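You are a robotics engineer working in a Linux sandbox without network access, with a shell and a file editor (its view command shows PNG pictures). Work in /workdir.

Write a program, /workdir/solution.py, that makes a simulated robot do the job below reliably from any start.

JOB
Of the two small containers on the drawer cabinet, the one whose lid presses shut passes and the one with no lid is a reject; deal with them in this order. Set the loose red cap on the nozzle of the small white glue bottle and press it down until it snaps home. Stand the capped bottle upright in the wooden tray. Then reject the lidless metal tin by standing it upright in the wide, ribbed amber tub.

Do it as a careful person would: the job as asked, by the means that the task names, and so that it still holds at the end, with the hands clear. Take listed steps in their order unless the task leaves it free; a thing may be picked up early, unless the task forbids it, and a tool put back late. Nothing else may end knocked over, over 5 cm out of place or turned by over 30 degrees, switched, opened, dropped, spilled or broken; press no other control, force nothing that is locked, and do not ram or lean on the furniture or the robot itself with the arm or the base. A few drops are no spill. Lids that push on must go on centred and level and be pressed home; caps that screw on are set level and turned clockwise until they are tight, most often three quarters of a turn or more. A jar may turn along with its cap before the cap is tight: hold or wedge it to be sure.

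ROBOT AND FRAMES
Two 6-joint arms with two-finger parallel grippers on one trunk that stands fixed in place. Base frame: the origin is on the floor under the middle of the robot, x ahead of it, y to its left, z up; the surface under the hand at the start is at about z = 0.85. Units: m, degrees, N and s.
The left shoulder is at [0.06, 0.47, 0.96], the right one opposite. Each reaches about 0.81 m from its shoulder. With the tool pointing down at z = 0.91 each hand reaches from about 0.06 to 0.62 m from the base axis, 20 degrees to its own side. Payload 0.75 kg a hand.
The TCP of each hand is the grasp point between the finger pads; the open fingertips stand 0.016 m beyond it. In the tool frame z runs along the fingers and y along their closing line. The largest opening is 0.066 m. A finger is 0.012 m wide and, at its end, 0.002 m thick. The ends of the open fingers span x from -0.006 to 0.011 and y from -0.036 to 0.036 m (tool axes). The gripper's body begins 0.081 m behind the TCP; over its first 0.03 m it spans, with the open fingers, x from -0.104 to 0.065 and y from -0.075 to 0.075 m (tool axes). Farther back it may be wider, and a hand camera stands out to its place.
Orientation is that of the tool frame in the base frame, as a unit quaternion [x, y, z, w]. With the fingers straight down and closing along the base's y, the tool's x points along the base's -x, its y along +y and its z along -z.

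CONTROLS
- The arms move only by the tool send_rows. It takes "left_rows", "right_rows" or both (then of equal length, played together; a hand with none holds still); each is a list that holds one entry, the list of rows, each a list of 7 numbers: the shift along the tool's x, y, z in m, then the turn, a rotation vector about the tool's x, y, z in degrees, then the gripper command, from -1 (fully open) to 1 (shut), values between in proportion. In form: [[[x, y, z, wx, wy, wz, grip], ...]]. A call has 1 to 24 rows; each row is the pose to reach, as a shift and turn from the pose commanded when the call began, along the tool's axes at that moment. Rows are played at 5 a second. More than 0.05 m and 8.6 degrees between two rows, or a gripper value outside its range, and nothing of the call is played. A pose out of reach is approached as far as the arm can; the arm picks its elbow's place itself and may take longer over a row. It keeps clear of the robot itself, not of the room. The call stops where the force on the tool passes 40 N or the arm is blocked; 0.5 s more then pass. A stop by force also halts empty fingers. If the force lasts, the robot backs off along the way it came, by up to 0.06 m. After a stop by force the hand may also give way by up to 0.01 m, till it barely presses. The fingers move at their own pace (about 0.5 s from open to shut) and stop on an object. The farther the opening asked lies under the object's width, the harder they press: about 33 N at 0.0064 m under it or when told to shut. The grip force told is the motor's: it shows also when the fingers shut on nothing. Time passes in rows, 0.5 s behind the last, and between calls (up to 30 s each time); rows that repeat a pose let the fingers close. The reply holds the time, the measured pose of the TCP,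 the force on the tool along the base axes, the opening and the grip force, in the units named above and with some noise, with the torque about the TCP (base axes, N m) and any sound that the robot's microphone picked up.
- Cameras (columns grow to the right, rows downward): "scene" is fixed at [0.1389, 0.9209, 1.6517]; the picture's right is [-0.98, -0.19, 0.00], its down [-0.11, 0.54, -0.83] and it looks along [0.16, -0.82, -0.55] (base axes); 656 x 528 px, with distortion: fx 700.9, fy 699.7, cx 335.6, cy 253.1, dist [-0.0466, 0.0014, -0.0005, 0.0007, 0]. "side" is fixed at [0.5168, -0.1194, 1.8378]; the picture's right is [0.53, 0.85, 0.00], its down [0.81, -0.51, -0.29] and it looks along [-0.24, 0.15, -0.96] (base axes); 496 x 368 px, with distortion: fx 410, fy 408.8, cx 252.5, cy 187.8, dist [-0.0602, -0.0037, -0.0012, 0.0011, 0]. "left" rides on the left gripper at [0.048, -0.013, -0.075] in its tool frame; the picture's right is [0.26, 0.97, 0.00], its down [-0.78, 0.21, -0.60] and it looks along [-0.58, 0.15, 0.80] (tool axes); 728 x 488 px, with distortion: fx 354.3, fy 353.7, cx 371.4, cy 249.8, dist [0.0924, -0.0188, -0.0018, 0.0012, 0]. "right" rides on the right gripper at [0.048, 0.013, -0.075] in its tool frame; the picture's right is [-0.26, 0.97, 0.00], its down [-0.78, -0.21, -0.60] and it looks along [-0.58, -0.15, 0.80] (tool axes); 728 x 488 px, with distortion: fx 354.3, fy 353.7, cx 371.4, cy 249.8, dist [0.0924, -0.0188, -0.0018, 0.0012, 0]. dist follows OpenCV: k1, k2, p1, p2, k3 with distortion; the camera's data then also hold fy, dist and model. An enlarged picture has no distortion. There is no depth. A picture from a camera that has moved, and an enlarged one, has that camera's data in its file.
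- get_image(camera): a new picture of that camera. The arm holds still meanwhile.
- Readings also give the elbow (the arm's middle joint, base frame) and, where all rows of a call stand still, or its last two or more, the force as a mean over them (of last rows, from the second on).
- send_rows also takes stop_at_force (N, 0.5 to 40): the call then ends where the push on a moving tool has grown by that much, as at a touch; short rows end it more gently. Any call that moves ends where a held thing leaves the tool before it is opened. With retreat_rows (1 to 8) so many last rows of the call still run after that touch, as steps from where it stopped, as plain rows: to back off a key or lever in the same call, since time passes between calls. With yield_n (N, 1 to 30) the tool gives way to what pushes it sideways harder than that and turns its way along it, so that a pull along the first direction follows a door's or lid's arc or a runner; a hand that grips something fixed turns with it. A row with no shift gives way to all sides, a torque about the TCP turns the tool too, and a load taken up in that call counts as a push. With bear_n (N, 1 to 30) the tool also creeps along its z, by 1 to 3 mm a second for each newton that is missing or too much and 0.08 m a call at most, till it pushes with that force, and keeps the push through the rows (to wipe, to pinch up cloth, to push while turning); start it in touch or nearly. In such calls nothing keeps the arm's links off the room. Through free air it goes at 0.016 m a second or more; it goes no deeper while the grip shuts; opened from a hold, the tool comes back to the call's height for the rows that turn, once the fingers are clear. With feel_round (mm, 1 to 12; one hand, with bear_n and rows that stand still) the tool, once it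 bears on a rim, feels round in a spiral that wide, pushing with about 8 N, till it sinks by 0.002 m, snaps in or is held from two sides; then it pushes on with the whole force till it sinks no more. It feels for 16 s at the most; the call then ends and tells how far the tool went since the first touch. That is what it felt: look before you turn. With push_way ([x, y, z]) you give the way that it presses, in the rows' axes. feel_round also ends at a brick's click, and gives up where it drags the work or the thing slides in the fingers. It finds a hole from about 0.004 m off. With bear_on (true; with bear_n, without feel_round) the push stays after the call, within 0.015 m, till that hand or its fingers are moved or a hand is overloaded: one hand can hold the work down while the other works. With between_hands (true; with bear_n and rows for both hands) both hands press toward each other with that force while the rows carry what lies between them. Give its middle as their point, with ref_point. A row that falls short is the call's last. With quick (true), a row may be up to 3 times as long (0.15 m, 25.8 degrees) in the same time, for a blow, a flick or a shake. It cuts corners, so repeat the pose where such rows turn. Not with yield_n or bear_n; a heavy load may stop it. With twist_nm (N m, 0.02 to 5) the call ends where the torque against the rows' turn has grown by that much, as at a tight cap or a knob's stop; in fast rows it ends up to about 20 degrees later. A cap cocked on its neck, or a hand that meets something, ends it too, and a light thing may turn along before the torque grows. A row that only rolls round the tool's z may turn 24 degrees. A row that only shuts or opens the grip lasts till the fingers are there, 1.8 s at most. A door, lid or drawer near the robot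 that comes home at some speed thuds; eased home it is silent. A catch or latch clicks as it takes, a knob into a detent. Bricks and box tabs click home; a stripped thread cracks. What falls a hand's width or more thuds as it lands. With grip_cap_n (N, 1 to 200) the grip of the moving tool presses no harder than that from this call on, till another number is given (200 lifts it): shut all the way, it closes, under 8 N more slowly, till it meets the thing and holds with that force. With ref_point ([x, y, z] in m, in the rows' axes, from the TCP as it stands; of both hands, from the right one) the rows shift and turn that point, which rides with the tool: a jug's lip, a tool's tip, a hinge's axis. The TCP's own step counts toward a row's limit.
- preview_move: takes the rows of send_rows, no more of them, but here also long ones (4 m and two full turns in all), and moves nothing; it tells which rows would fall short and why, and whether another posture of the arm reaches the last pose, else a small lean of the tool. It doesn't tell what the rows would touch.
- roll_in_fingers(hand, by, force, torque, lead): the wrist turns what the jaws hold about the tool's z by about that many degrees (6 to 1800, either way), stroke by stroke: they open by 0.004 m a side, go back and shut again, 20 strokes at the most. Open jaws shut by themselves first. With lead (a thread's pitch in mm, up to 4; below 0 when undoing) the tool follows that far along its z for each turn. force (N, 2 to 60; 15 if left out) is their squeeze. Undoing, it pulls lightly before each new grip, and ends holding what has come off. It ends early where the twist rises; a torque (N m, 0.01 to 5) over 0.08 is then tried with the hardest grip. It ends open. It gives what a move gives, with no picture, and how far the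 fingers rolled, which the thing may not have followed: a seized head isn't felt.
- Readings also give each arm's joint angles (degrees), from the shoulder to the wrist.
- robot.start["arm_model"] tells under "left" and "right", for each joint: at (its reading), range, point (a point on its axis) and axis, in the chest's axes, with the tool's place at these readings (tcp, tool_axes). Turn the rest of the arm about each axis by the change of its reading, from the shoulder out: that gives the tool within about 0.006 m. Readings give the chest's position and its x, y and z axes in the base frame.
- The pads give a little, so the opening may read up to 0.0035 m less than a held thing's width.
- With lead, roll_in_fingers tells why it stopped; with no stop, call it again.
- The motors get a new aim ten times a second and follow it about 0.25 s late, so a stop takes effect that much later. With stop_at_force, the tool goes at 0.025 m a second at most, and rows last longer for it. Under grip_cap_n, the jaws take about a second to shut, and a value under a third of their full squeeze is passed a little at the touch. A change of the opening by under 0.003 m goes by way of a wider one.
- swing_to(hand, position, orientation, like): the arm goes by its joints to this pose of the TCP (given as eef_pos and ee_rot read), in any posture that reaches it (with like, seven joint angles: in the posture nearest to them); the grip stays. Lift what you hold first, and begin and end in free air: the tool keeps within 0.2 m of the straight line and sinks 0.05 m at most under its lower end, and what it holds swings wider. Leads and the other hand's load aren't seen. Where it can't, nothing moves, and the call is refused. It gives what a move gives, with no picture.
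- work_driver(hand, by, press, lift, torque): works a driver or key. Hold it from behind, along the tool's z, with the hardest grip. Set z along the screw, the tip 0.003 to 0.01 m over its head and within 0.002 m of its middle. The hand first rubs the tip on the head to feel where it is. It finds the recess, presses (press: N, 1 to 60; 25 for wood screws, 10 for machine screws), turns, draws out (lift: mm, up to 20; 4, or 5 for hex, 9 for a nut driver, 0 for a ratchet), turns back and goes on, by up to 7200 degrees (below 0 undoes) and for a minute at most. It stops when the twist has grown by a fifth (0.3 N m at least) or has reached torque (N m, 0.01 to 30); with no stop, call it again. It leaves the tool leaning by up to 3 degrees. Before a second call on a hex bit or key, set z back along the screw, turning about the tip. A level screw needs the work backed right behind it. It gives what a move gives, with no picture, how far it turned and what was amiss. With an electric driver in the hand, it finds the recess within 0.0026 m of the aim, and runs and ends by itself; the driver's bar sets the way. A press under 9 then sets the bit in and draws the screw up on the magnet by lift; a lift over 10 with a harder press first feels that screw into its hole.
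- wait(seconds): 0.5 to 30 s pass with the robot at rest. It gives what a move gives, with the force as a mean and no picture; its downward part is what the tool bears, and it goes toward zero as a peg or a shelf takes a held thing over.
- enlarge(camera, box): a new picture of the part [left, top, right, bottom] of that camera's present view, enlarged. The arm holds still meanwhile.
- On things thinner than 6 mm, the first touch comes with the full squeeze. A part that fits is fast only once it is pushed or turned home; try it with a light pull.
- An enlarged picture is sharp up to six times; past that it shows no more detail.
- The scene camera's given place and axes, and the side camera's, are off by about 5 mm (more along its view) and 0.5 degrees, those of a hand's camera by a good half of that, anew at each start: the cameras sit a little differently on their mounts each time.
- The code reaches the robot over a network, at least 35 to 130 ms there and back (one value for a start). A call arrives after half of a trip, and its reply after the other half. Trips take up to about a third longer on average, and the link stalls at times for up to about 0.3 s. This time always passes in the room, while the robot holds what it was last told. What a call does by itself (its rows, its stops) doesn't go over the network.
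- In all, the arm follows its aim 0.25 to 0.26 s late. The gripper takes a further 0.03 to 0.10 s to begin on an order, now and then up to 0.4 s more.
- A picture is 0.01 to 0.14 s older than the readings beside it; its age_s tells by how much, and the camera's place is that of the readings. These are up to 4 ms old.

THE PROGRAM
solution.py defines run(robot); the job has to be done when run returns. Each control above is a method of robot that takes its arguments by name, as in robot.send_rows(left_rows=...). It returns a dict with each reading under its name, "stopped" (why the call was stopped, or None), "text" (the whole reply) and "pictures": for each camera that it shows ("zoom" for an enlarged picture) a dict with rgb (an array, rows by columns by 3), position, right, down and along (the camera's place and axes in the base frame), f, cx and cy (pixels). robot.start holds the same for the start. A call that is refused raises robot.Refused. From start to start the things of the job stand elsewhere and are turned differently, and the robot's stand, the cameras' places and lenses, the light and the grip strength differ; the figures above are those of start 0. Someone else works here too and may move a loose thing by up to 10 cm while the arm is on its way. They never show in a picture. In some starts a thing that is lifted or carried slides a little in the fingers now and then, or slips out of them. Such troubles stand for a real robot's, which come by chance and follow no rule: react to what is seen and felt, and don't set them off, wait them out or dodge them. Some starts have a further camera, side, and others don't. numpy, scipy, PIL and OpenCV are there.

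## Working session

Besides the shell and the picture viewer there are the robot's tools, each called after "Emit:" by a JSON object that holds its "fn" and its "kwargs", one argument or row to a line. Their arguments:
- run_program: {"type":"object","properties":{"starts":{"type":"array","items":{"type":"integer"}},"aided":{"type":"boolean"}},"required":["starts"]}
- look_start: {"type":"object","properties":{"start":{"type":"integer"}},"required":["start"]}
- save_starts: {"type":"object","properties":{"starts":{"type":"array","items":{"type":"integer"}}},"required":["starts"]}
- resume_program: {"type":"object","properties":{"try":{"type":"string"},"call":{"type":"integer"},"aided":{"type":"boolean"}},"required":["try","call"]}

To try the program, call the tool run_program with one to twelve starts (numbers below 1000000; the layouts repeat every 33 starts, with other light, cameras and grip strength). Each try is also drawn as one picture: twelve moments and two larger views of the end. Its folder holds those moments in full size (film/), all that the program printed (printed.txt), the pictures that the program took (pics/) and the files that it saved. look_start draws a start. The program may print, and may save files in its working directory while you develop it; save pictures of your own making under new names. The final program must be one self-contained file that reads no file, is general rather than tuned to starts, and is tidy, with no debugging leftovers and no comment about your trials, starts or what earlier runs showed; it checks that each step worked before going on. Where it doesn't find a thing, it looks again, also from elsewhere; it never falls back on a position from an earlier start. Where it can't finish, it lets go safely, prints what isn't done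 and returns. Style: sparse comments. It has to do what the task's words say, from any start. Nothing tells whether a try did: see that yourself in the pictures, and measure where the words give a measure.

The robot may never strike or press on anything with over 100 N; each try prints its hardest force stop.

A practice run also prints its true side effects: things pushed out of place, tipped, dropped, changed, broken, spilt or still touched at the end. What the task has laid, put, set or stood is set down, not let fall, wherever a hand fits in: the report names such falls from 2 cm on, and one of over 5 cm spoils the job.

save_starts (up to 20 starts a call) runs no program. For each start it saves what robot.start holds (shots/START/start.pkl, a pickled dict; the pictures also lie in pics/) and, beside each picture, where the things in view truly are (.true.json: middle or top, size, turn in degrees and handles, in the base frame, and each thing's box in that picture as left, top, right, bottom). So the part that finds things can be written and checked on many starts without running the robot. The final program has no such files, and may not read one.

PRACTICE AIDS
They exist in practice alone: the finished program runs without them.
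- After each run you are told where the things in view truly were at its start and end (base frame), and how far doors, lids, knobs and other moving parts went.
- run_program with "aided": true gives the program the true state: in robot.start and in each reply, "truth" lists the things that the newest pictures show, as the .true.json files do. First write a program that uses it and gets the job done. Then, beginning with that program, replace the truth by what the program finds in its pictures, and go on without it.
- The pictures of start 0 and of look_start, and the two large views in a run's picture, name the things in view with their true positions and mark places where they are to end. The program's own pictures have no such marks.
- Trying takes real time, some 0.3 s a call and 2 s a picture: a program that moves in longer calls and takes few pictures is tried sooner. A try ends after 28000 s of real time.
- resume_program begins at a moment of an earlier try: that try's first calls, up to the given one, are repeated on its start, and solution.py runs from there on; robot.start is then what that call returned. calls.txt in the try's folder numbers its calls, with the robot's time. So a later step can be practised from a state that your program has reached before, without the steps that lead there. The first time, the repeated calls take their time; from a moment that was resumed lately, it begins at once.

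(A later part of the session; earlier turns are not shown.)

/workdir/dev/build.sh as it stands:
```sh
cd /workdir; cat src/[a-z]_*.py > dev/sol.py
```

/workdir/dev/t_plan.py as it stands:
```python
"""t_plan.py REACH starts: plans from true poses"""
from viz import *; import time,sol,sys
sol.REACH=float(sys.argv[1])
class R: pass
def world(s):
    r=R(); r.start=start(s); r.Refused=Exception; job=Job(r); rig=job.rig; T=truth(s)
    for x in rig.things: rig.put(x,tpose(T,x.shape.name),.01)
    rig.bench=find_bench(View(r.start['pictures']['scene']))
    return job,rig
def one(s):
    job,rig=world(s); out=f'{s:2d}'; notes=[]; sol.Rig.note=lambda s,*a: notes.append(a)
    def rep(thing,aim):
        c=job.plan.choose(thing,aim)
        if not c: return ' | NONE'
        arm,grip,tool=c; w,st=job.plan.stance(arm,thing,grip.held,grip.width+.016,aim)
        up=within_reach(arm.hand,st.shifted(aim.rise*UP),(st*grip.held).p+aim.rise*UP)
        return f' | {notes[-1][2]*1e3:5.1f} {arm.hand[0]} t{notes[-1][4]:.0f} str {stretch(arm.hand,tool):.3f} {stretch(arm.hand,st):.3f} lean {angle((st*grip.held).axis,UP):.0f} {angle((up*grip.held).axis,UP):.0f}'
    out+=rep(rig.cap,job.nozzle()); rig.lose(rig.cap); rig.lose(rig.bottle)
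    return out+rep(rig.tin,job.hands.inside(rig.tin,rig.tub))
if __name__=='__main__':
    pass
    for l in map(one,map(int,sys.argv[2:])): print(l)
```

```bash
cd /workdir; cat src/h_plan.py; cat dev/t_dry.py; cat dev/exp6.py; cat dev/plan.json
```

```text
# ---------------------------------------------------------------- planning

class Grip:
    """A way to hold a thing: a point of it lies at pad (tool x, z), and the tool leans by tilt from its axis."""

    def __init__(self, point, pad, tilt, width, opening, cost, squeeze=200):
        R = pointing(0, tilt)
        self.held = Pose(np.array(point) - R @ [pad[0], 0, pad[1]], R).inv()
        self.width, self.opening, self.cost, self.squeeze = width, opening, cost, squeeze


def pinch(side, tilt):
    """A grip on the tin's wall, with the part of the fingers that lies below the rim centred on it."""
    back, front = np.tan(np.radians(abs(tilt) + 17)), 0.0104 * np.cos(np.radians(tilt))
    depth = min(0.02, (0.034 - front) / back)
    bulge = (depth * back + front) ** 2 / (8 * TIN.radius)
    corner = (np.copysign(0.5, tilt) * (depth * back - front), side * (0.0313 - bulge / 2), TIN.height - depth)
    return Grip(corner, (0.0026 + np.copysign(0.0052, tilt), 0.016), tilt, bulge + 0.001, 0.026,
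                0.0001 * abs(tilt) + 0.001 * max(abs(tilt) - 42, 0))


def across(shape, height, tilt, cost):
    """A grip across a fallen thing, with the fingertips kept off the bench."""
    width, a = 2 * shape.width_at(height), np.radians(abs(tilt))
    beyond = min((shape.radius - 0.0014 - 0.0052 * abs(np.cos(a))) / np.sin(a), 0.008)
    return Grip((0, 0, height), (0.0026, 0.016 - beyond), tilt, width, min(width + 0.014, FULL_OPEN),
                cost + 0.0001 * abs(abs(tilt) - 55) + 0.002 * (tilt < 0), 200 if width < 0.013 else 20)


def fallen_grips(shape):
    heights = {CAP: (0.015, 0.008), BOTTLE: (0.072, 0.03), CAPPED: (0.096, 0.034), TIN: (0.078, 0.05, 0.022)}[shape]
    return [across(shape, height, side * tilt, 0.006 * k) for k, height in enumerate(heights) for side in (-1, 1)
            for tilt in (40, 50, 60, 75, 90, 105, 120, 135)]


def standing_grips(shape):
    if shape is TIN:
        return [pinch(side, tilt) for side in (-1, 1) for tilt in range(0, 56, 5)]
    tilts, cost = range(10, 56, 5), lambda tilt: 0.00015 * abs(tilt - 15)
    if shape is BOTTLE:
        return [Grip((0, 0, 0.0745), (0.0026, 0.011), tilt, 0.0135, 0.03, cost(tilt), 20) for tilt in tilts]
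    return [Grip((0, 0, shape.height - 0.008), (0.0026, 0.009), tilt, 0.012, 0.03, cost(tilt)) for tilt in tilts]


class Aim:
    """Where a thing is to go: (cost, pose) spots, reached from rise above. It may lean so many degrees there,
    and the fingers may come close to the things meant."""

    def __init__(self, spots, rise=0.04, lean=0, meant=()):
        self.spots, self.rise, self.lean, self.meant = spots, rise, lean, list(meant)


def bearing(hand, point):
    way = point - shoulder(hand)
    return np.degrees(np.arctan2(way[1], way[0]))


def way_out(tool):
    return unit(UP - tool.axis)


def awkwardness(hand, tool):
    """How poorly the arm takes this pose, in metres of clearance that avoiding it is worth."""
    joints = inverse(hand, tool)
    if joints is None:
        return 1.0
    spare = np.minimum(joints - JOINT_LOW, JOINT_HIGH - joints).min()
    return (2 * max(stretch(hand, tool) - REACH + 0.012, 0) + 0.002 * max(16 - joints[4], 0) + 0.004 * max(10 - spare, 0)
            + 0.00004 * abs(joints[3]) + 0.00002 * abs(joints[5]) + 0.0002 * max(abs(joints[5]) - 80, 0))


def watching(hand, point, tilt, distance, swing=0):
    """The tool pose from which the hand's camera sees the point just ahead of the fingertips."""
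    R = pointing(bearing(hand, point) + swing, tilt)
    eye = np.array([0.048, 0.013 * SIDE[hand], -0.075])
    return Pose(point - R @ (eye + distance * unit(np.array([-0.42, -0.12 * SIDE[hand], 0.9]))), R)


def parked(hand):
    return Pose([0.15, -0.24 * SIDE[hand], 1.1], pointing(30 * SIDE[hand], 15))


class Planner:
    ROOM = 0.022

    def __init__(self, rig):
        self.rig = rig

    def load(self, arm):
        return [t for t in self.rig.known() if t.arm is arm]

    def clearance(self, arm, tool, opening, meant=(), load=(), needed=-1.0):
        """Least distance from the hand, its arm and its load to anything, or the first one under what is needed.
        Fingers and load may touch what is meant."""
        fingers, body = map(tool, hand_points(arm.hand, round(min(opening, FULL_OPEN), 3)))
        near = np.vstack([fingers] + [(tool * thing.local)(thing.shape.hull()) for thing in load])
        gap = min(body[:, 2].min() - TABLE, (near[:, 2].min() - TABLE) * (4 if meant else 1))
        things = sorted((t for t in self.rig.known() if t.arm is not arm), key=lambda t: np.linalg.norm(t.middle - tool.p))
        for thing in things:
            if gap < needed:
                return gap
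            gap = min(gap, thing.shape.distance(thing.pose.inv()(body if thing in meant else np.vstack([body, near]))).min())
        joints = inverse(arm.hand, tool)
        if joints is None or (joints < JOINT_LOW).any() or (joints > JOINT_HIGH).any():
            return -1.0
        centres, radii = arm_balls(arm.hand, joints)
        return min(gap, (centres[:, 2] - radii)[5:].min() - TABLE, self.rig.off_neighbour(np.vstack([body, near])).min(),
                   (self.rig.off_neighbour(centres) - radii).min(),
                   *((thing.shape.distance(thing.pose.inv()(centres)) - radii).min() for thing in things))

    def apart(self, arm, tool):
        """Least distance from the hand to the other arm."""
        other = self.rig.other(arm)
        balls, sizes = arm_balls(other.hand, other.joints)
        balls = np.vstack([balls, other.tool([[0, 0, -0.01], [0, 0, -0.05], [-0.02, 0, -0.11]])])
        points = tool(np.vstack(hand_points(arm.hand, round(arm.opening, 3)))[::4])
        return (np.linalg.norm(points[:, None] - balls, axis=2) - np.r_[sizes, 0.04, 0.06, 0.1]).min() - 0.015

    def best(self, options, room, least, beat=-np.inf):
        """Of (cost, poses) options with the least clearance or more, the best one's worth and first pose."""
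        best = (beat, None)
        for cost, poses in sorted(options, key=lambda option: option[0]):
            gap, needed = self.ROOM, max(least, best[0] + cost + 1e-6)
            if gap < needed:
                break
            if all((gap := min(gap, room(tool, needed))) >= needed for tool in poses):
                best = (gap - cost, poses[0])
        return best if best[1] else (-np.inf, None)

    def stance(self, arm, thing, held, opening, aim, spare=0.0, beat=-np.inf):
        """The worth and tool pose of the best way to have the thing, held thus, at the aim."""
        options, hand = [], arm.hand
        rolls = [Pose((0, 0, 0), rot_z(a)) * held.inv() for a in np.radians(np.arange(0, 360, 10))]
        ends = np.array([[roll.p, roll([0, 0, -WRIST_TO_TCP])] for roll in rolls])
        for extra, spot in aim.spots:
            tips, wrists = np.moveaxis(spot(ends), 1, 0)
            excess = np.linalg.norm(wrists - shoulder(hand), axis=1) - REACH + 1.5 * spare
            for k in np.flatnonzero((wrists[:, 2] > tips[:, 2] - 0.01) & (excess < 0.003 + 0.003 * aim.lean)):
                tool = spot * rolls[k]
                if aim.lean and excess[k] > 0:
                    tool = within_reach(hand, tool, tool.p)
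                cost = extra + awkwardness(hand, tool) + 0.3 * max(excess[k], 0)
                if cost < min(0.09, self.ROOM - beat):
                    raised = within_reach(hand, tool.shifted(aim.rise * UP), spot.p + aim.rise * UP)
                    cost = max(cost, extra + awkwardness(hand, raised) - 0.024) + 0.0006 * angle(tool.axis, raised.axis)
                    options.append((cost, [tool, tool.shifted(0.04 * way_out(tool)), raised]))
        room = lambda tool, needed: self.clearance(arm, tool, opening, [thing] + aim.meant, needed=needed)
        return self.best(options, room, 0.001 + spare, beat)

    def choose(self, thing, aim):
        """The arm, grip and stance that serve best both to pick the thing and to bring it to the aim, or None."""
        grips, spare = (standing_grips(thing.shape), 0.003) if thing.upright else (fallen_grips(thing.shape), 0.0)
        best = (-np.inf, None)
        for grip in sorted(grips, key=lambda grip: grip.cost):
            for arm in self.rig.arms.values():
                beat = (best[0] + grip.cost - 0.25 * self.ROOM) / 0.75
                worth, tool = self.stance(arm, thing, grip.held, grip.opening, Aim([(0, thing.pose)]), spare, beat)
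                if worth - grip.cost > best[0]:
                    beat = (best[0] + grip.cost - 0.25 * worth) / 0.75
                    there = self.stance(arm, thing, grip.held, grip.width + 0.018, aim, 0.004, beat)[0]
                    worth = 0.75 * min(worth, there) + 0.25 * max(worth, there) - grip.cost
                    best = max(best, (worth, (arm, grip, tool)), key=lambda option: option[0])
        self.rig.note("choose", thing.shape.name, best[0], *(best[1] and (best[1][0].hand, angle(best[1][1].held.axis, -UP), inverse(best[1][0].hand, best[1][2])) or ()))
        return best[1]

    def lookout(self, arm, point, distances=(0.26, 0.32), tilts=(0, 15, 30), ignored=(), axis=None):
        """A clear pose from which the hand's camera sees the point, aslant to the axis if any, or None."""
        things = [(t.shape, t.pose) for t in self.rig.known() if t not in ignored]
        options = []
        for distance in distances:
            for tilt in tilts:
                for swing in (0, -30, 30, -60, 60):
                    tool = watching(arm.hand, point, tilt, distance, swing)
                    eye = (tool * self.rig.cameras[arm.hand].local).p
                    covered = hidden(point[None], eye, things)[0]
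                    askew = 0 if axis is None else abs(abs(unit(eye - point) @ axis) - 0.7)
                    options.append((awkwardness(arm.hand, tool) + 0.05 * (distance - distances[0]) + 0.015 * covered
                                    + 0.025 * askew + 0.0001 * abs(tilt - tilts[0]), [tool]))
        room = lambda tool, needed: min(self.clearance(arm, tool, arm.opening) - 0.015, self.apart(arm, tool))
        worth, tool = self.best(options, room, 0.003)
        return tool if worth > 0 else None

    def leg(self, arm, start, goal):
        foot = next((thing.local.p for thing in self.load(arm)), np.zeros(3))
        return [within_limits(arm.hand, within_reach(arm.hand, tool, tool(foot))) for tool in straight(start, goal)]

    def swing(self, arm, start, goal):
        """A leg on which each joint turns evenly."""
        ends = [inverse(arm.hand, self.leg(arm, end, end)[0]) for end in (start, goal)]
        if any(joints is None for joints in ends):
            return self.leg(arm, start, goal)
        n = int(np.abs(ends[1] - ends[0]).max() / 3) + 2
        return [forward(arm.hand, joints)[0] for joints in np.linspace(*ends, n)[1:]]

    def route(self, arm, goal):
        """Legs of a clear way to the goal: straight if it can be, else over the things."""
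        start, load = arm.tool, self.load(arm)
        room = lambda tool: min(self.clearance(arm, tool, arm.opening, (), load), self.apart(arm, tool))
        ends = [(end.p, max(room(self.leg(arm, end, end)[0]), -0.03)) for end in (start, goal)]
        best = (-np.inf, None)
        for over in (self.leg, self.swing):
            for height in (0, 0.96, 0.99, 1.02, 1.05, 1.075, 1.1, 1.13):
                a, b = (end.shifted(max(height - end.p[2], 0) * UP) for end in (start, goal))
                legs = [make(arm, p, q) for make, p, q in ((self.leg, start, a), (over, a, b), (self.leg, b, goal))
                        if p.gap(q)[0] > 1e-6 or p.gap(q)[1] > 1e-3]
                poses = [tool for leg in legs for tool in leg]
                joints = [arm.joints + arm.offsets] + [inverse(arm.hand, tool) for tool in poses]
                if any(q is None for q in joints) or np.abs(np.diff(joints, axis=0)[:, 3::2]).max(initial=0) > 25:
                    continue
                wanted = lambda tool: min(self.ROOM, *(gap - 0.002 + 0.15 * np.linalg.norm(tool.p - p) for p, gap in ends))
                spare = min((room(tool) - wanted(tool) for tool in poses), default=0)
                if spare >= 0:
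                    return legs
                best = max(best, (spare, legs), key=lambda option: option[0])
        if best[0] < -0.014:
            raise Trouble("there is no clear way")
        return best[1]

    def travel(self, arm, goal):
        for leg in self.route(arm, goal):
            arm.follow(leg, 0.014 if self.load(arm) else 0.02)

    def make_way(self, arm):
        """Park the other hand, unless it holds something."""
        other = self.rig.other(arm)
        if not self.load(other) and other.tool.gap(parked(other.hand))[0] > 0.04:
            self.travel(other, parked(other.hand))

    def slide(self, arm, goal, pace=0.008, learn=True):
        arm.follow(self.leg(arm, arm.tool, goal), pace, learn)

    def settle(self, arm, goal, within):
        for _ in range(5):
            if np.linalg.norm((goal.p - arm.tool.p) * [1, 1, 0.6]) < within and arm.tool.gap(goal)[1] < 0.7:
                break
            self.slide(arm, goal, 0.006)
"""t_dry.py a b: kinematic dry run of the whole job; k>=23 moves the tin (k>=200: also cap and bottle) by up to 10 cm"""
from viz import *; import time,sol,sys
args=sys.argv[1:]; sys.argv=['x',str(sol.REACH)]
from t_plan import world
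def one(k):
    rng=np.random.default_rng(k); job,rig=world(k%23); t0=time.time(); H=job.hands; steps=[]; worst=[1,'']; stage=['']
    for thing in ([rig.tin] if 23<=k<200 else [[rig.cap],[rig.bottle]][k%2] if k>=200 else []):
        p0=thing.pose.p
        while 1:
            a=rng.uniform(0,7); rig.put(thing,Pose(p0+rng.uniform(.04,.1)*np.array([np.cos(a),np.sin(a),0])),.001); hull=thing.pose(thing.shape.hull())
            if min(o.distance(p.inv()(hull)).min() for o,p in rig.others(thing))>0.01 and rig.on_bench(hull).min()>0.005 and rig.floor(thing,thing.middle)==TABLE: break
        steps.append(f'{thing.shape.name}{(thing.middle*1e3)[:2].round()}')
    def follow(arm,path,pace,learn=False,push=None):
        q0=arm.joints
        for t in path:
            arm.joints=arm.joints_for(t)
            if pace>.01:
                c=job.plan.clearance(arm,t,arm.opening,(),job.plan.load(arm))
                if c<worst[0] and t.p[2]>0.93: worst[:]=c,len(steps)
    def opening(arm,o,**kw):
        arm.grip=float(np.clip(1-2*o/FULL_OPEN,-1,1)); arm.opening=min(o,FULL_OPEN) if o else width[0]
    width=[0]; pick=H.pick
    def p(t,arm,grip,tool): width[0]=grip.width; steps.append(f'{t.shape.name}:{arm.hand[0]}{angle(grip.held.axis,-UP):.0f}'); pick(t,arm,grip,tool)
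    def press(arm,goal): job.plan.slide(arm,goal(SEAT)); rig.heard='snap'
    Arm.follow,Arm.set_opening,H.pick,job.press=follow,opening,p,press
    H.touch_down=lambda t,goal:(job.plan.slide(t.arm,goal(0)),H.release(t))
    job.eyes.expect=job.eyes.keep_track=job.watch_capping=lambda *a:None; job.eyes.verify=lambda *a:True; rig.call=lambda *a,**k:None
    sol.print=lambda *a: steps.append('!'+str(a[-1])[9:40])
    ok=job.persist(job.advance,12)
    return f'{k:3d} '+('' if ok else 'FAIL ')+' '.join(steps[:9])+f' gap {worst[0]*1e3:.0f}@{worst[1]} {time.time()-t0:.0f}s'
for k in range(*map(int,args)) if ',' not in args[0] else [int(x) for x in args[0].split(',') if x]: print(one(k),flush=True)
"""fault injection; PLAN maps layout -> fault"""
import sol, wrap, numpy as np, json
from common import truth
def layout(robot):
    T={t['name']:t for t in robot.start['truth'] if 'centre' in t}
    d=lambda s: sum(np.linalg.norm(np.array(T[n]['centre'])-truth(s)[n]['centre']) for n in ('swab tin','labelled thin-glue bottle') if n in T and n in truth(s))
    return min(range(23),key=d)
def inject(robot):
    fault=json.load(open('/workdir/dev/plan.json')).get(str(layout(robot))); state={'n':0}
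    if not fault: return
    send=sol.Arm.send; travel=sol.Planner.travel
    if fault[0]=='drop':
        todo=sol.Job.to_do; keep={'tin':('tin',),'cap':('cap is',),'bottle':('bottle',)}[fault[1]]
        sol.Job.to_do=lambda s:[x for x in todo(s) if any(w in x[0] for w in keep)]
        _,kind,k,frac=fault[:4]; tilt=fault[4] if len(fault)>4 else None
        def faulty(arm,commands,**o):
            load=[t for t in arm.rig.known() if t.arm is arm]
            if load and load[0].shape.name==kind and state['n']<k:
                state['n']+=1
                if state['n']==k:
                    send(arm,commands[:int(frac*len(commands))+1])
                    if tilt:
                        t=arm.tool.turned(sol.turn(np.radians(tilt)),arm.tool.p); arm.follow(sol.straight(arm.tool,t),.02)
                    wrap.say('DROP from',load[0].pose.p*1e3,loud=True)
                    arm.set_opening(arm.opening+.016); arm.set_opening(0)
                    return 'the held thing left the tool'
            return send(arm,commands,**o)
        sol.Arm.send=faulty
    if fault[0]=='drop' and fault[2]==7:
        press=sol.Job.press; sol.Arm.send=send
        def p(job,arm,goal):
            if state['n']: return press(job,arm,goal)
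            state['n']=1; arm.set_opening(arm.opening+.016); job.plan.slide(arm,arm.tool.shifted(.035*sol.UP)); arm.set_opening(0); raise sol.Stopped('left the tool')
        sol.Job.press=p
    if fault[0]=='move':
        todo=sol.Job.to_do
        if fault[1] in('cap','bottle'): sol.Job.to_do=lambda s:todo(s)[:1] if 'cap' in todo(s)[0][0] else []
        _,kind,when,d=fault
        def before(cls,name,test):
            fn=getattr(cls,name)
            def g(s,*a,**k):
                if not state['n'] and test(s,*a):
                    state['n']=1; t=getattr(s.rig,kind); t.local=t.local.shifted(np.r_[d,0]); wrap.say('MOVED',kind,loud=True)
                return fn(s,*a,**k)
            setattr(cls,name,g)
        if when=='pick': before(sol.Job,'fetch_cap',lambda s:True)
        if when=='cap': before(sol.Job,'cap_bottle',lambda s:s.rig.cap.arm)
        if when=='down': before(sol.Hands,'set_down',lambda s,t,aims,box=None:box and box.shape.name==kind)
def run(robot):
    inject(robot); wrap.main(sol,robot)
{"2":["drop","cap",2,0.8],"4":["drop","cap",2,0.1],"6":["drop","cap",3,0.5],"8":["drop","cap",7,1.0],"12":["move","cap","pick",[-0.05,0.05]],"15":["move","bottle","cap",[0.03,0.07]]}
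```

```bash
cd /workdir; sh dev/build.sh; cd dev; export OMP_NUM_THREADS=1; timeout 560 python t_dry.py 23 70
```

```text
 23 tin[359. 193.] cap:l15 bottle:r15 tin:l30 gap 28@2 9s
 24 tin[368. 133.] cap:r40 tin:l40 gap 25@2 6s
 25 tin[363. 133.] cap:r15 tin:l30 gap 18@2 8s
 26 tin[386. 192.] cap:r20 tin:l30 gap 25@2 8s
 27 tin[326.  15.] cap:r15 tin:l30 gap 15@2 8s
 28 tin[336.  76.] cap:r15 tin:l30 gap 22@2 8s
 29 tin[474. 251.] cap:l15 bottle:r50 tin:l40 gap 28@2 7s
 30 tin[440. 164.] cap:r15 tin:l50 gap 22@2 6s
 31 tin[357.  85.] cap:r15 tin:l30 gap 26@2 8s
 32 tin[366. 166.] cap:l15 bottle:r25 tin:l30 gap 24@2 9s
 33 tin[458. 124.] cap:r10 tin:l40 gap 14@3 8s
 34 tin[333.  85.] cap:r40 tin:l45 gap 23@2 7s
 35 tin[397. 156.] cap:r15 tin:l40 gap 28@2 6s
 36 tin[381. 139.] cap:r25 tin:l30 gap 18@2 8s
 37 tin[389. 157.] cap:r55 tin:l25 gap 25@2 9s
 38 tin[330.  81.] cap:r15 tin:l30 gap 29@2 7s
 39 tin[434. 220.] cap:r35 tin:l40 gap 29@3 6s
 40 tin[471.  42.] cap:r20 tin:l50 gap 25@2 6s
 41 tin[465.  93.] cap:r10 tin:l45 gap 24@2 6s
 42 tin[416. 144.] cap:r25 tin:l35 gap 27@2 7s
 43 tin[363. 120.] cap:r20 tin:l30 gap 26@2 8s
 44 tin[338. 133.] cap:r15 tin:l30 gap 24@2 10s
 45 tin[302.  26.] cap:r15 tin:r40 gap 26@2 8s
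 46 tin[375. 159.] cap:l15 bottle:r15 tin:l30 gap 28@2 11s
 47 tin[452. 111.] cap:l10 bottle:r15 tin:l40 gap 25@2 7s
 48 tin[379. 127.] cap:r15 tin:l30 gap 12@3 9s
 49 tin[307. 113.] cap:r20 tin:l30 gap 25@2 10s
 50 tin[381.  10.] cap:r15 tin:l30 gap 13@2 11s
 51 tin[367. 127.] cap:r15 tin:l30 gap 22@2 9s
 52 FAIL tin[379. 158.] !no way to bring the cap to its  !no way to bring the cap to its  !no way to bring the cap to its  !no way to bring the cap to its  !no way to bring the cap to its  gap 1000@ 10s
 53 tin[528. 104.] cap:r15 tin:l50 gap 22@2 6s
 54 tin[376. 122.] cap:r15 tin:l30 gap 21@3 9s
 55 FAIL tin[397. 110.] !no way to the nozzle !no way to the nozzle !no way to the nozzle !no way to the nozzle !no way to the nozzle gap 1000@ 5s
 56 tin[418.  82.] cap:r10 tin:l40 gap 22@2 8s
 57 tin[338.  69.] cap:r40 tin:l45 gap 12@2 10s
 58 tin[348. 114.] cap:r15 tin:l40 gap 28@2 9s
 59 tin[354. 113.] cap:r25 tin:l30 gap 18@2 8s
 60 tin[379. 166.] cap:l40 tin:l25 gap 24@2 8s
 61 tin[346. 161.] cap:r15 tin:l30 gap 29@2 7s
 62 tin[363.  95.] cap:l35 bottle:r25 tin:l40 gap 23@2 8s
 63 tin[368.  47.] cap:r20 tin:l50 gap 17@2 9s
 64 tin[475. 136.] cap:r10 tin:l50 gap 24@2 7s
 65 tin[440. 218.] cap:l15 bottle:r15 tin:l35 gap 27@2 7s
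 66 tin[449. 177.] cap:r20 tin:l30 gap 17@3 7s
 67 tin[302. 132.] cap:r15 tin:l30 gap 24@2 8s
 68 tin[348.   3.] cap:r15 tin:r40 gap 26@2 7s
 69 tin[412. 137.] cap:l15 bottle:r15 tin:l30 gap 28@2 11s
```

```bash
cd /workdir/dev; cat t_plan.py; cat wrap.py; cat sum.sh lg.sh; cat RUNS | tail -12
```

```text
"""t_plan.py REACH starts: plans from true poses"""
from viz import *; import time,sol,sys
sol.REACH=float(sys.argv[1])
class R: pass
def world(s):
    r=R(); r.start=start(s); r.Refused=Exception; job=Job(r); rig=job.rig; T=truth(s)
    for x in rig.things: rig.put(x,tpose(T,x.shape.name),.01)
    rig.bench=find_bench(View(r.start['pictures']['scene']))
    return job,rig
def one(s):
    job,rig=world(s); out=f'{s:2d}'; notes=[]; sol.Rig.note=lambda s,*a: notes.append(a)
    def rep(thing,aim):
        c=job.plan.choose(thing,aim)
        if not c: return ' | NONE'
        arm,grip,tool=c; w,st=job.plan.stance(arm,thing,grip.held,grip.width+.016,aim)
        up=within_reach(arm.hand,st.shifted(aim.rise*UP),(st*grip.held).p+aim.rise*UP)
        return f' | {notes[-1][2]*1e3:5.1f} {arm.hand[0]} t{notes[-1][4]:.0f} str {stretch(arm.hand,tool):.3f} {stretch(arm.hand,st):.3f} lean {angle((st*grip.held).axis,UP):.0f} {angle((up*grip.held).axis,UP):.0f}'
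    out+=rep(rig.cap,job.nozzle()); rig.lose(rig.cap); rig.lose(rig.bottle)
    return out+rep(rig.tin,job.hands.inside(rig.tin,rig.tub))
if __name__=='__main__':
    pass
    for l in map(one,map(int,sys.argv[2:])): print(l)
"""dev-only: logging wrapper and traces."""
import pickle, time, sys, os, numpy as np, cv2, traceback
np.set_printoptions(precision=1,suppress=True,linewidth=220)
NAMES={'cap':'nozzle cap','bottle':'labelled thin-glue bottle','tin':'swab tin','tub':'amber glue tub','tray':'wooden tray'}
OUT=[None]; FITS=[]
def say(*a,loud=False):
    print(*a,file=OUT[0],flush=True)
    if loud: sys.__stdout__.write(' '.join(map(str,a))+'\n') if sys.stdout is None else REAL(*a)
REAL=print
class Log:
    def __init__(s,robot): s.r=robot; s.log=[('start',{},robot.start,{})]; s.start=robot.start; s.Refused=robot.Refused; s.truth={}; s.keep(robot.start)
    def keep(s,r):
        for t in r.get('truth',[]):
            if 'centre' in t:
                old=s.truth.get(t['name']); s.truth[t['name']]=t
    def __getattr__(s,n):
        def f(**k):
            try: out=getattr(s.r,n)(**k)
            except s.Refused as e: say('REFUSED',n,e,loud=True); raise
            s.log.append((n,k,out,{})); s.keep(out)
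            if out.get('stopped'): say(f'[{len(s.log)-1}] STOPPED',out['stopped'],loud=True)
            if out.get('heard'): say(f'[{len(s.log)-1}] SOUND',out['heard'],loud=True)
            return out
        return f
    def save(s):
        for n,k,o,_ in s.log[1:]:
            for p in (o.get('pictures') or {}).values(): p['jpg']=cv2.imencode('.jpg',p.pop('rgb'),[cv2.IMWRITE_JPEG_QUALITY,97,cv2.IMWRITE_JPEG_SAMPLING_FACTOR,cv2.IMWRITE_JPEG_SAMPLING_FACTOR_444])[1]
        pickle.dump(s.log,open('log.pkl','wb')); pickle.dump(FITS,open('fits.pkl','wb'))
    def true(s,name): return s.truth.get(NAMES[name])
def install(S):
    os.makedirs('tr',exist_ok=True); FITS.clear(); OUT[0]=open('log.txt','w')
    def trace(rig,view,camera,thing,fit):
        n=len(rig.robot.log)-1
        if fit.pose is None or fit.pull is None: say(f'   [{n}] {camera.name} {thing.shape.name} none'); return
        s=f'   [{n}] {camera.name} f{view.f:.0f} {thing.shape.name} s{fit.support:.2f}/{fit.firm:.2f} c{fit.colour:.2f} v{fit.seen:.2f}'
        if thing.local:
            miss,noise=S.measurement(view,thing,fit); say(s,'miss',miss[:3]*1e3,np.degrees(miss[3:]),f'z{rig.surprise(view,camera,thing,fit):.1f}')
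        else: say(s,'at',fit.pose(thing.pivot)*1e3,fit.pose.axis)
        if fit.support>.5: FITS.append(dict(i=n,cam=camera.name,name=thing.shape.name,capped=thing.shape is S.CAPPED,held=bool(thing.arm),pose=(fit.pose.p,fit.pose.R),exp=(thing.pose.p,thing.pose.R) if thing.local else None,vpose=(view.pose.p,view.pose.R),open=cv2.imencode('.png',view.open)[1],others=[(s.name,p.p,p.R) for s,p in rig.others(thing)],f=view.f,sup=fit.support,seen=fit.seen))
        if getattr(view,'_im',None) is None:
            view._im=view.rgb.copy(); m=view.open<1; view._im[m]=view._im[m]//2+np.array([0,0,70],np.uint8)
        for pose,col in ((thing.pose if thing.local else None,(255,255,0)),(fit.pose,(0,255,0))):
            if pose is not None:
                for u,v in S.outline(view,thing.shape,pose,rig.others(thing))[1]: cv2.circle(view._im,(int(u*16),int(v*16)),16,col,-1,cv2.LINE_AA,4)
        cv2.imwrite(f'tr/{n:03d}_{camera.name}.jpg',view._im[...,::-1])
    S.Rig.trace=trace
    def note(rig,*a):
        say(f'[{len(rig.robot.log)-1}]',*[round(float(x),4) if isinstance(x,(float,np.floating)) else x for x in a])
    S.Rig.note=note
    def errs(rig): return ' '.join(f"{t.shape.name}{(t.middle-rig.robot.true(t.shape.name)['centre'])*1e3}" for t in rig.known() if rig.robot.true(t.shape.name))
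    for cls,name in [(c,n) for c in (S.Job,S.Hands,S.Lookout) for n in vars(c) if n in ('survey','locate','pick','set_down','cap_bottle','recover','release','shift','pull','inspect','stand_up','put_aside')]:
        def deco(fn,name):
            def g(job,*a,**k):
                tag=name+' '+(a[0].shape.name if a and hasattr(a[0],'shape') else '')
                say(f'[{len(job.rig.robot.log)-1}] >> {tag} t={time.process_time():.0f}')
                r=fn(job,*a,**k); say(f'[{len(job.rig.robot.log)-1}] << {tag}',r,errs(job.rig)); return r
            return g
        setattr(cls,name,deco(getattr(cls,name),name))
def main(S,robot,body=None):
    robot=Log(robot); install(S)
    S.print=lambda *a: say(f'[{len(robot.log)-1}]',*a,loud=True)
    try: (body or S.run)(robot)
    except Exception: say(traceback.format_exc()[-1200:],loud=True)
    finally: robot.save()
# sum.sh RUN: key events
for d in /workdir/runs/$1*/; do echo "== $d"; grep -E '\] end|<< inspect|choose|<< locate|Trouble|grip|>> (shift|stand_up|put_aside)|Error' $d/log.txt | sed 's/  */ /g; s/tub\[[^]]*\] //; s/tray\[[^]]*\] //' | cut -c1-${3:-85} | head -${2:-14}; done
# lg.sh RUN from to : log lines between call numbers
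f=$(ls -d /workdir/runs/$1* | tail -1)/log.txt
awk -v a=$2 -v b=$3 '{ if (match($0,/\[[0-9]+\]/)) n=substr($0,RSTART+1,RLENGTH-2)+0; if (n>=a && n<=b) print }' $f | sed 's/  */ /g' | cut -c1-${4:-135}
012_start15 012_start2 012_start3 013_start1 013_start4 013_start5 013_start6 013_start7 013_start8
```

```bash
cd /workdir; cat src/a_geom.py src/b_shapes.py
```

```text
"""Cap the glue bottle, stand it in the tray, then stand the open tin in the tub."""
from functools import lru_cache

import cv2
import numpy as np
from scipy.linalg import eigvalsh
from scipy.ndimage import maximum_filter
from scipy.spatial.transform import Rotation

MM = 1e-3
TABLE = 0.85
UP = np.array([0.0, 0.0, 1.0])
SIDE = {"left": -1, "right": 1}


class Trouble(Exception):
    """A step has gone wrong."""


class Stopped(Trouble):
    """The robot ended a move early."""


# ---------------------------------------------------------------- geometry

def unit(v):
    return v / np.maximum(np.linalg.norm(v, axis=-1, keepdims=True), 1e-12)


def turn(vector):
    return Rotation.from_rotvec(vector).as_matrix()


def rotvec(R):
    return Rotation.from_matrix(R).as_rotvec()


def rot_y(a):
    c, s = np.cos(a), np.sin(a)
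    return np.array([[c, 0, s], [0, 1, 0], [-s, 0, c]])


def rot_z(a):
    c, s = np.cos(a), np.sin(a)
    return np.array([[c, -s, 0], [s, c, 0], [0, 0, 1]])


def angle(a, b):
    return np.degrees(np.arccos(np.clip(unit(a) @ unit(b), -1, 1)))


def align(a, b):
    """The smallest rotation that takes direction a to direction b."""
    return turn(unit(np.cross(a, b)) * np.radians(angle(a, b)))


def pointing(yaw, tilt):
    """Tool axes with a level closing line, leaning from straight down toward yaw (degrees)."""
    return rot_z(np.radians(yaw)) @ rot_y(np.radians(180 - tilt))


class Pose:
    def __init__(self, p, R=None):
        self.p = np.array(p, float)
        self.R = np.eye(3) if R is None else R

    def __mul__(self, other):
        return Pose(self.p + self.R @ other.p, self.R @ other.R)

    def __call__(self, points):
        return self.p + np.asarray(points, float) @ self.R.T

    def inv(self):
        return Pose(-self.R.T @ self.p, self.R.T)

    def shifted(self, shift):
        return Pose(self.p + shift, self.R)

    def turned(self, R, about):
        return Pose(about + R @ (self.p - about), R @ self.R)

    def toward(self, other, t):
        return Pose(self.p + t * (other.p - self.p), turn(t * rotvec(other.R @ self.R.T)) @ self.R)

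    def gap(self, other):
        return np.linalg.norm(other.p - self.p), np.degrees(np.linalg.norm(rotvec(other.R @ self.R.T)))

    @property
    def axis(self):
        return self.R[:, 2]


# ---------------------------------------------------------------- the robot's shape

UPPER_ARM, FOREARM, WRIST_TO_TCP = np.array([0.05955, 0, 0.3]), 0.3, 0.1997
JOINT_LOW = np.array([-170, -95, 6, -170, -100, -170])
JOINT_HIGH = np.array([170, 68, 170, 170, 120, 170])
FULL_OPEN, REACH = 0.066, 0.579


def shoulder(hand):
    return np.array([0.06, -0.47 * SIDE[hand], 0.96])


def forward(hand, joints):
    """Tool pose, elbow and wrist for six joint angles."""
    q, s = np.radians(joints), SIDE[hand]
    R = rot_z(s * q[0]) @ rot_y(q[1])
    elbow = shoulder(hand) + R @ UPPER_ARM
    R = R @ rot_y(q[2])
    wrist = elbow + FOREARM * R[:, 2]
    R = R @ rot_z(s * q[3]) @ rot_y(q[4]) @ rot_z(s * q[5])
    return Pose(wrist + WRIST_TO_TCP * R[:, 2], R), elbow, wrist


def inverse(hand, tool, near=None):
    """Elbow-up joint angles for a tool pose, or None beyond reach."""
    s, upper = SIDE[hand], np.linalg.norm(UPPER_ARM)
    w = tool.p - WRIST_TO_TCP * tool.axis - shoulder(hand)
    d = np.linalg.norm(w)
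    if not 0.1 < d < upper + FOREARM - 1e-4:
        return None
    waist, line = np.arctan2(w[1], w[0]), np.arctan2(np.hypot(w[0], w[1]), w[2])
    lift = line - np.arccos((upper ** 2 + d * d - FOREARM ** 2) / (2 * upper * d))
    lift -= np.arctan2(UPPER_ARM[0], UPPER_ARM[2])
    fore = line + np.arccos((FOREARM ** 2 + d * d - upper ** 2) / (2 * FOREARM * d))
    M = (rot_z(waist) @ rot_y(fore)).T @ tool.R
    options = [np.degrees([s * waist, lift, fore - lift, s * np.arctan2(k * M[1, 2], k * M[0, 2]),
                           k * np.arccos(np.clip(M[2, 2], -1, 1)), s * np.arctan2(k * M[2, 1], -k * M[2, 0])])
               for k in (1, -1)]
    return options[0] if near is None else min(options, key=lambda q: np.abs(q - near).sum())


def jacobian(hand, joints, point):
    """How a point that rides with the tool shifts (m) and turns (rad) for a degree of each joint."""
    tool, elbow, wrist = forward(hand, joints)
    s, across = SIDE[hand], rot_z(SIDE[hand] * np.radians(joints[0]))[:, 1]
    pitch = tool.R @ rot_z(-s * np.radians(joints[5]))[:, 1]
    axes = np.radians([s * UP, across, across, s * unit(wrist - elbow), pitch, s * tool.axis])
    return np.c_[np.cross(axes, point - np.array([shoulder(hand)] * 2 + [elbow] + [wrist] * 3)), axes].T


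def stretch(hand, tool):
    return np.linalg.norm(tool.p - WRIST_TO_TCP * tool.axis - shoulder(hand))


def within_reach(hand, tool, pivot):
    """The pose, leaned about the pivot as far as it takes to bring the wrist within reach."""
    for _ in range(4):
        wrist, excess = tool.p - WRIST_TO_TCP * tool.axis, stretch(hand, tool) - REACH
        if excess < 1e-5:
            break
        lever = np.cross(wrist - pivot, unit(shoulder(hand) - wrist))
        tool = tool.turned(turn(unit(lever) * min(excess / max(np.linalg.norm(lever), 0.02), 0.2)), pivot)
    return tool


def within_limits(hand, tool):
    """The pose, turned about its own point as far as it takes to bring the joints within their ranges."""
    for _ in range(6):
        joints = inverse(hand, tool)
        if joints is None or ((joints > JOINT_LOW + 2) & (joints < JOINT_HIGH - 2)).all():
            break
        tool = Pose(tool.p, forward(hand, np.clip(joints, JOINT_LOW + 4, JOINT_HIGH - 4))[0].R)
    return tool


def block(x, y, z):
    return np.array([[a, b, c] for a in x for b in y for c in z], float)


def hand_parts(hand, opening):
    """Eight corners for each convex part of the hand, fingers first, in the tool frame."""
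    half, eye = opening / MM / 2, 13 * SIDE[hand]
    parts = []
    for s in (-1, 1):
        tip = block((-2.6, 7.8), (s * half, s * (half + 2.4)), (16,))
        root = block((-25.5, 24), (s * (half + 5), s * (half + 30)), (-50,))
        parts.append(np.stack([tip, root], 1).reshape(8, 3))
    parts += [block((-27, 32), (s * (half + 5), s * (half + 28)), (-50, -75)) for s in (-1, 1)]
    parts += [block((-20, 30), (-77, 77), (-75, -105)), block((25, 67), (eye - 11, eye + 11), (-74, -98)),
              block((-36, 28), (-27, 27), (-105, -140)), block((-32, 32), (-32, 32), (-140, -230)),
              block((-113, -36), (-27, 27), (-106, -148))]
    return np.array(parts) * MM


@lru_cache(maxsize=None)
def hand_points(hand, opening):
    """Points that cover the fingers, and points that cover the rest of the hand."""
    points = []
    for k, part in enumerate(hand_parts(hand, opening)):
        c = part.reshape(2, 2, 2, 3)
        spans = [np.ptp(c, axis=i).max() for i in range(3)]
        t = [np.linspace(0, 1, int(span / (0.009 if k < 2 else 0.016)) + 2) for span in spans]
        w = [np.c_[1 - u, u] for u in t]
        grid = np.einsum("ai,bj,ck,ijkx->abcx", *w, c)
        skin = np.ones(grid.shape[:3], bool)
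        skin[1:-1, 1:-1, 1:-1] = False
        points.append(grid[skin])
    return np.vstack(points[:2]), np.vstack(points[2:])


def arm_balls(hand, joints):
    """Centres and radii of balls that cover the arm up to the wrist."""
    _, elbow, wrist = forward(hand, joints)
    t = np.linspace(0, 1, 11)[:, None]
    centres = np.vstack([shoulder(hand) + t * (elbow - shoulder(hand)), elbow + t * (wrist - elbow)])
    return centres, np.r_[np.full(9, 0.05), np.full(4, 0.07), np.full(9, 0.045)]


# ---------------------------------------------------------------- the things' shapes

class Round:
    """A solid of revolution about z, standing on z = 0, in mm: profile and hollow are (r, z); rings are
    (r, z, rounding), where a rounded rim faces up (+) or down (-) and shows only in outline."""

    def __init__(self, name, error, profile, rings, hollow=None):
        self.name, self.error = name, error * MM
        self.bore, self.floor = np.array(hollow or (0, 0)) * MM
        self.profile = np.array(profile, float) * MM
        self.rings = np.array(rings, float) * MM
        self.radius, self.height = self.profile.max(0)
        length = np.r_[0, np.cumsum(np.linalg.norm(np.diff(self.profile, axis=0), axis=1))]
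        at = (np.arange(48) + 0.5) / 48 * length[-1]
        line = lambda s: np.c_[np.interp(s, length, self.profile[:, 0]), np.interp(s, length, self.profile[:, 1])]
        slope = unit(line(at + 0.2 * MM) - line(at - 0.2 * MM))
        self.side, self.side_normal = line(at), np.c_[slope[:, 1], -slope[:, 0]]

    def width_at(self, z):
        return np.interp(z, self.profile[:, 1], self.profile[:, 0])

    def margin(self, point):
        """How far a point (own frame) lies within the hollow's wall."""
        return self.bore - np.hypot(point[0], point[1])

    def distance(self, points):
        """Roughly how far points (own frame) lie outside the solid; negative inside."""
        r, z = np.hypot(points[..., 0], points[..., 1]), points[..., 2]
        out, over = r - self.width_at(z), np.maximum(z - self.height, -z)
        solid = np.where((out > 0) & (over > 0), np.hypot(out, over), np.maximum(out, over))
        if not self.bore:
            return solid
        inside = np.minimum(np.hypot(self.bore - r, np.maximum(over, 0)), z - self.floor)
        return np.where((r < self.bore) & (z > self.floor), inside, solid)

    def edges(self, eye):
        """Points on the outline and the rims as seen from eye, each with the normal of its plane of sight."""
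        d, bearing = np.hypot(eye[0], eye[1]) + 1e-9, np.arctan2(eye[1], eye[0])
        (r, z), (nr, nz) = self.side.T, self.side_normal.T
        cos = (nr * r - nz * (eye[2] - z)) / (np.maximum(nr, 1e-6) * d)
        ok = np.abs(cos) < 0.98
        points, normals = [], []
        for s in (-1, 1):
            a = bearing + s * np.arccos(cos[ok])
            points.append(np.c_[r[ok] * np.cos(a), r[ok] * np.sin(a), z[ok]])
            normals.append(np.c_[nr[ok] * np.cos(a), nr[ok] * np.sin(a), nz[ok]])
        for radius, height, rounding in self.rings:
            a = np.linspace(0, 2 * np.pi, int(np.clip(48 * radius / self.radius, 12, 48)), endpoint=False)
            ring = np.c_[radius * np.cos(a), radius * np.sin(a), np.full(len(a), height)]
            normal = unit(np.cross(np.c_[-np.sin(a), np.cos(a), 0 * a], ring - eye))
            normal *= np.sign((normal * ring)[:, :2].sum(1, keepdims=True) + 1e-12)
            ok = normal[:, 2] * rounding >= 0
            points.append((ring + abs(rounding) * normal)[ok])
            normals.append(normal[ok])
        return np.vstack(points), np.vstack(normals)

    def hull(self):
        a = np.linspace(0, 2 * np.pi, 16, endpoint=False)
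        z = np.linspace(0, self.height, int(self.height / 0.015) + 2)
        r = self.width_at(z)[:, None]
        return np.stack([r * np.cos(a), r * np.sin(a), z[:, None] + 0 * a], -1).reshape(-1, 3)


class Tray:
    name, half, height, wall, floor = "tray", np.array([0.085, 0.105]), 0.05, 0.009, 0.008
    radius, error = 0.135, 1.5 * MM

    def margin(self, point):
        return (self.half - self.wall - np.abs(point[:2])).min()

    def distance(self, points):
        side, z = np.abs(points[..., :2]) - self.half, points[..., 2]
        out = np.where(side.max(-1) > 0, np.linalg.norm(np.maximum(side, 0), axis=-1), side.max(-1))
        off, over = np.maximum(out, -out - self.wall), z - self.height
        walls = np.where((off > 0) & (over > 0), np.hypot(off, over), np.maximum(off, over))
        return np.minimum(walls, np.maximum(out, z - self.floor))

    def edges(self, eye):
        """The outlines of the rounded rims, and the feet of the walls that face the eye."""
        points, normals = [], []
        for out in np.vstack([np.eye(3)[:2], -np.eye(3)[:2]]):
            along = np.cross(UP, out)
            foot = (out + np.linspace(-0.9, 0.9, 20)[:, None] * along) * np.r_[self.half, 0]
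            rim = foot - self.wall / 2 * out + (self.height - self.wall / 2) * UP
            lines = [(rim, -self.wall / 2), (rim, self.wall / 2)] + [(foot, 0)] * int((eye - foot[0]) @ out > 0)
            for line, rounding in lines:
                normal = unit(np.cross(along, line - eye))
                ok = rounding * normal[:, 2] >= 0
                points.append((line + rounding * normal)[ok])
                normals.append(normal[ok])
        return np.vstack(points), np.vstack(normals)

    def hull(self):
        return block((-self.half[0], 0, self.half[0]), (-self.half[1], 0, self.half[1]), (0, self.height))


class Fingers:
    """The edges by which a hand's camera sees its own fingertips, in the tool frame."""
    radius, height = 0.03, 0.0
    CORNERS = np.array([[-18.2, 4.3, -29], [-2.4, 0, 16], [7.4, 0, 16], [7.4, 2.4, 16], [16.6, 21.4, -29]]) * MM

    def __init__(self, opening):
        t = np.linspace(0.08, 0.92, 12)[:, None]
        points, ways, outward = [], [], []
        for s in (-1, 1):
            corners = (self.CORNERS + [0, opening / 2, 0]) * [1, s, 1]
            for i, out in ((0, [-1, -s, 0]), (1, [0, -s, 1]), (3, [1, 0, 1])):
                points.append(corners[i] + t * (corners[i + 1] - corners[i]))
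                ways.append(np.tile(corners[i + 1] - corners[i], (12, 1)))
                outward.append(np.tile(out, (12, 1)))
        self.points, self.ways, self.outward = np.vstack(points), np.vstack(ways), np.vstack(outward)

    def distance(self, points):
        return np.ones(points.shape[:-1])

    def edges(self, eye):
        normals = unit(np.cross(self.ways, self.points - eye))
        return self.points, normals * np.sign((normals * self.outward).sum(1, keepdims=True))


FLASK = [(16.67, 4), (16.67, 43.5), (15.57, 48), (14.15, 54), (11.65, 59), (9.4, 63), (6.88, 68.3), (6.47, 75.4), (2.95, 79.9)]
LABEL = [(12.2, 4.5, -4.5), (16.67, 7.85, 0), (16.67, 39.6, 0)]
CAP = Round("cap", 0.08, [(5.92, 0), (5.92, 24.2)], [(5.7, 0.22, -0.22), (5.42, 23.7, 0.5)])
BOTTLE = Round("bottle", 0.2, FLASK + [(1.35, 104)], LABEL + [(1.35, 104, 0)])
CAPPED = Round("bottle", 0.3, FLASK + [(2.75, 82.9), (5.92, 83), (5.92, 107.2)], LABEL + [(5.7, 83.2, -0.22), (5.42, 106.7, 0.5)])
TIN = Round("tin", 0.35, [(31.76, 2), (31.76, 100)], [(29.8, 2, -2), (30.8, 100, 0)])
TUB = Round("tub", 1.0, [(92, 3), (91.5, 39), (90.2, 76), (87.7, 113), (85, 115)],
            [(90, 3, -2), (91.5, 41, 0), (90.2, 77.7, 0), (87.7, 113.3, 0), (75.7, 113.3, 0)], (75, 12))
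TRAY = Tray()
MOUTH = {CAP: -1, TIN: 1}
SEAT = 0.083
BENCH, BENCH_HALF = np.array([0.55, -0.06, TABLE]), np.array([0.26, 0.3])


def lies(R):
    return abs(R[2, 2]) < 0.7


def rest_height(shape, R):
    """How high the middle of a thing is over what it rests on."""
    return shape.radius if lies(R) else shape.height / 2
```

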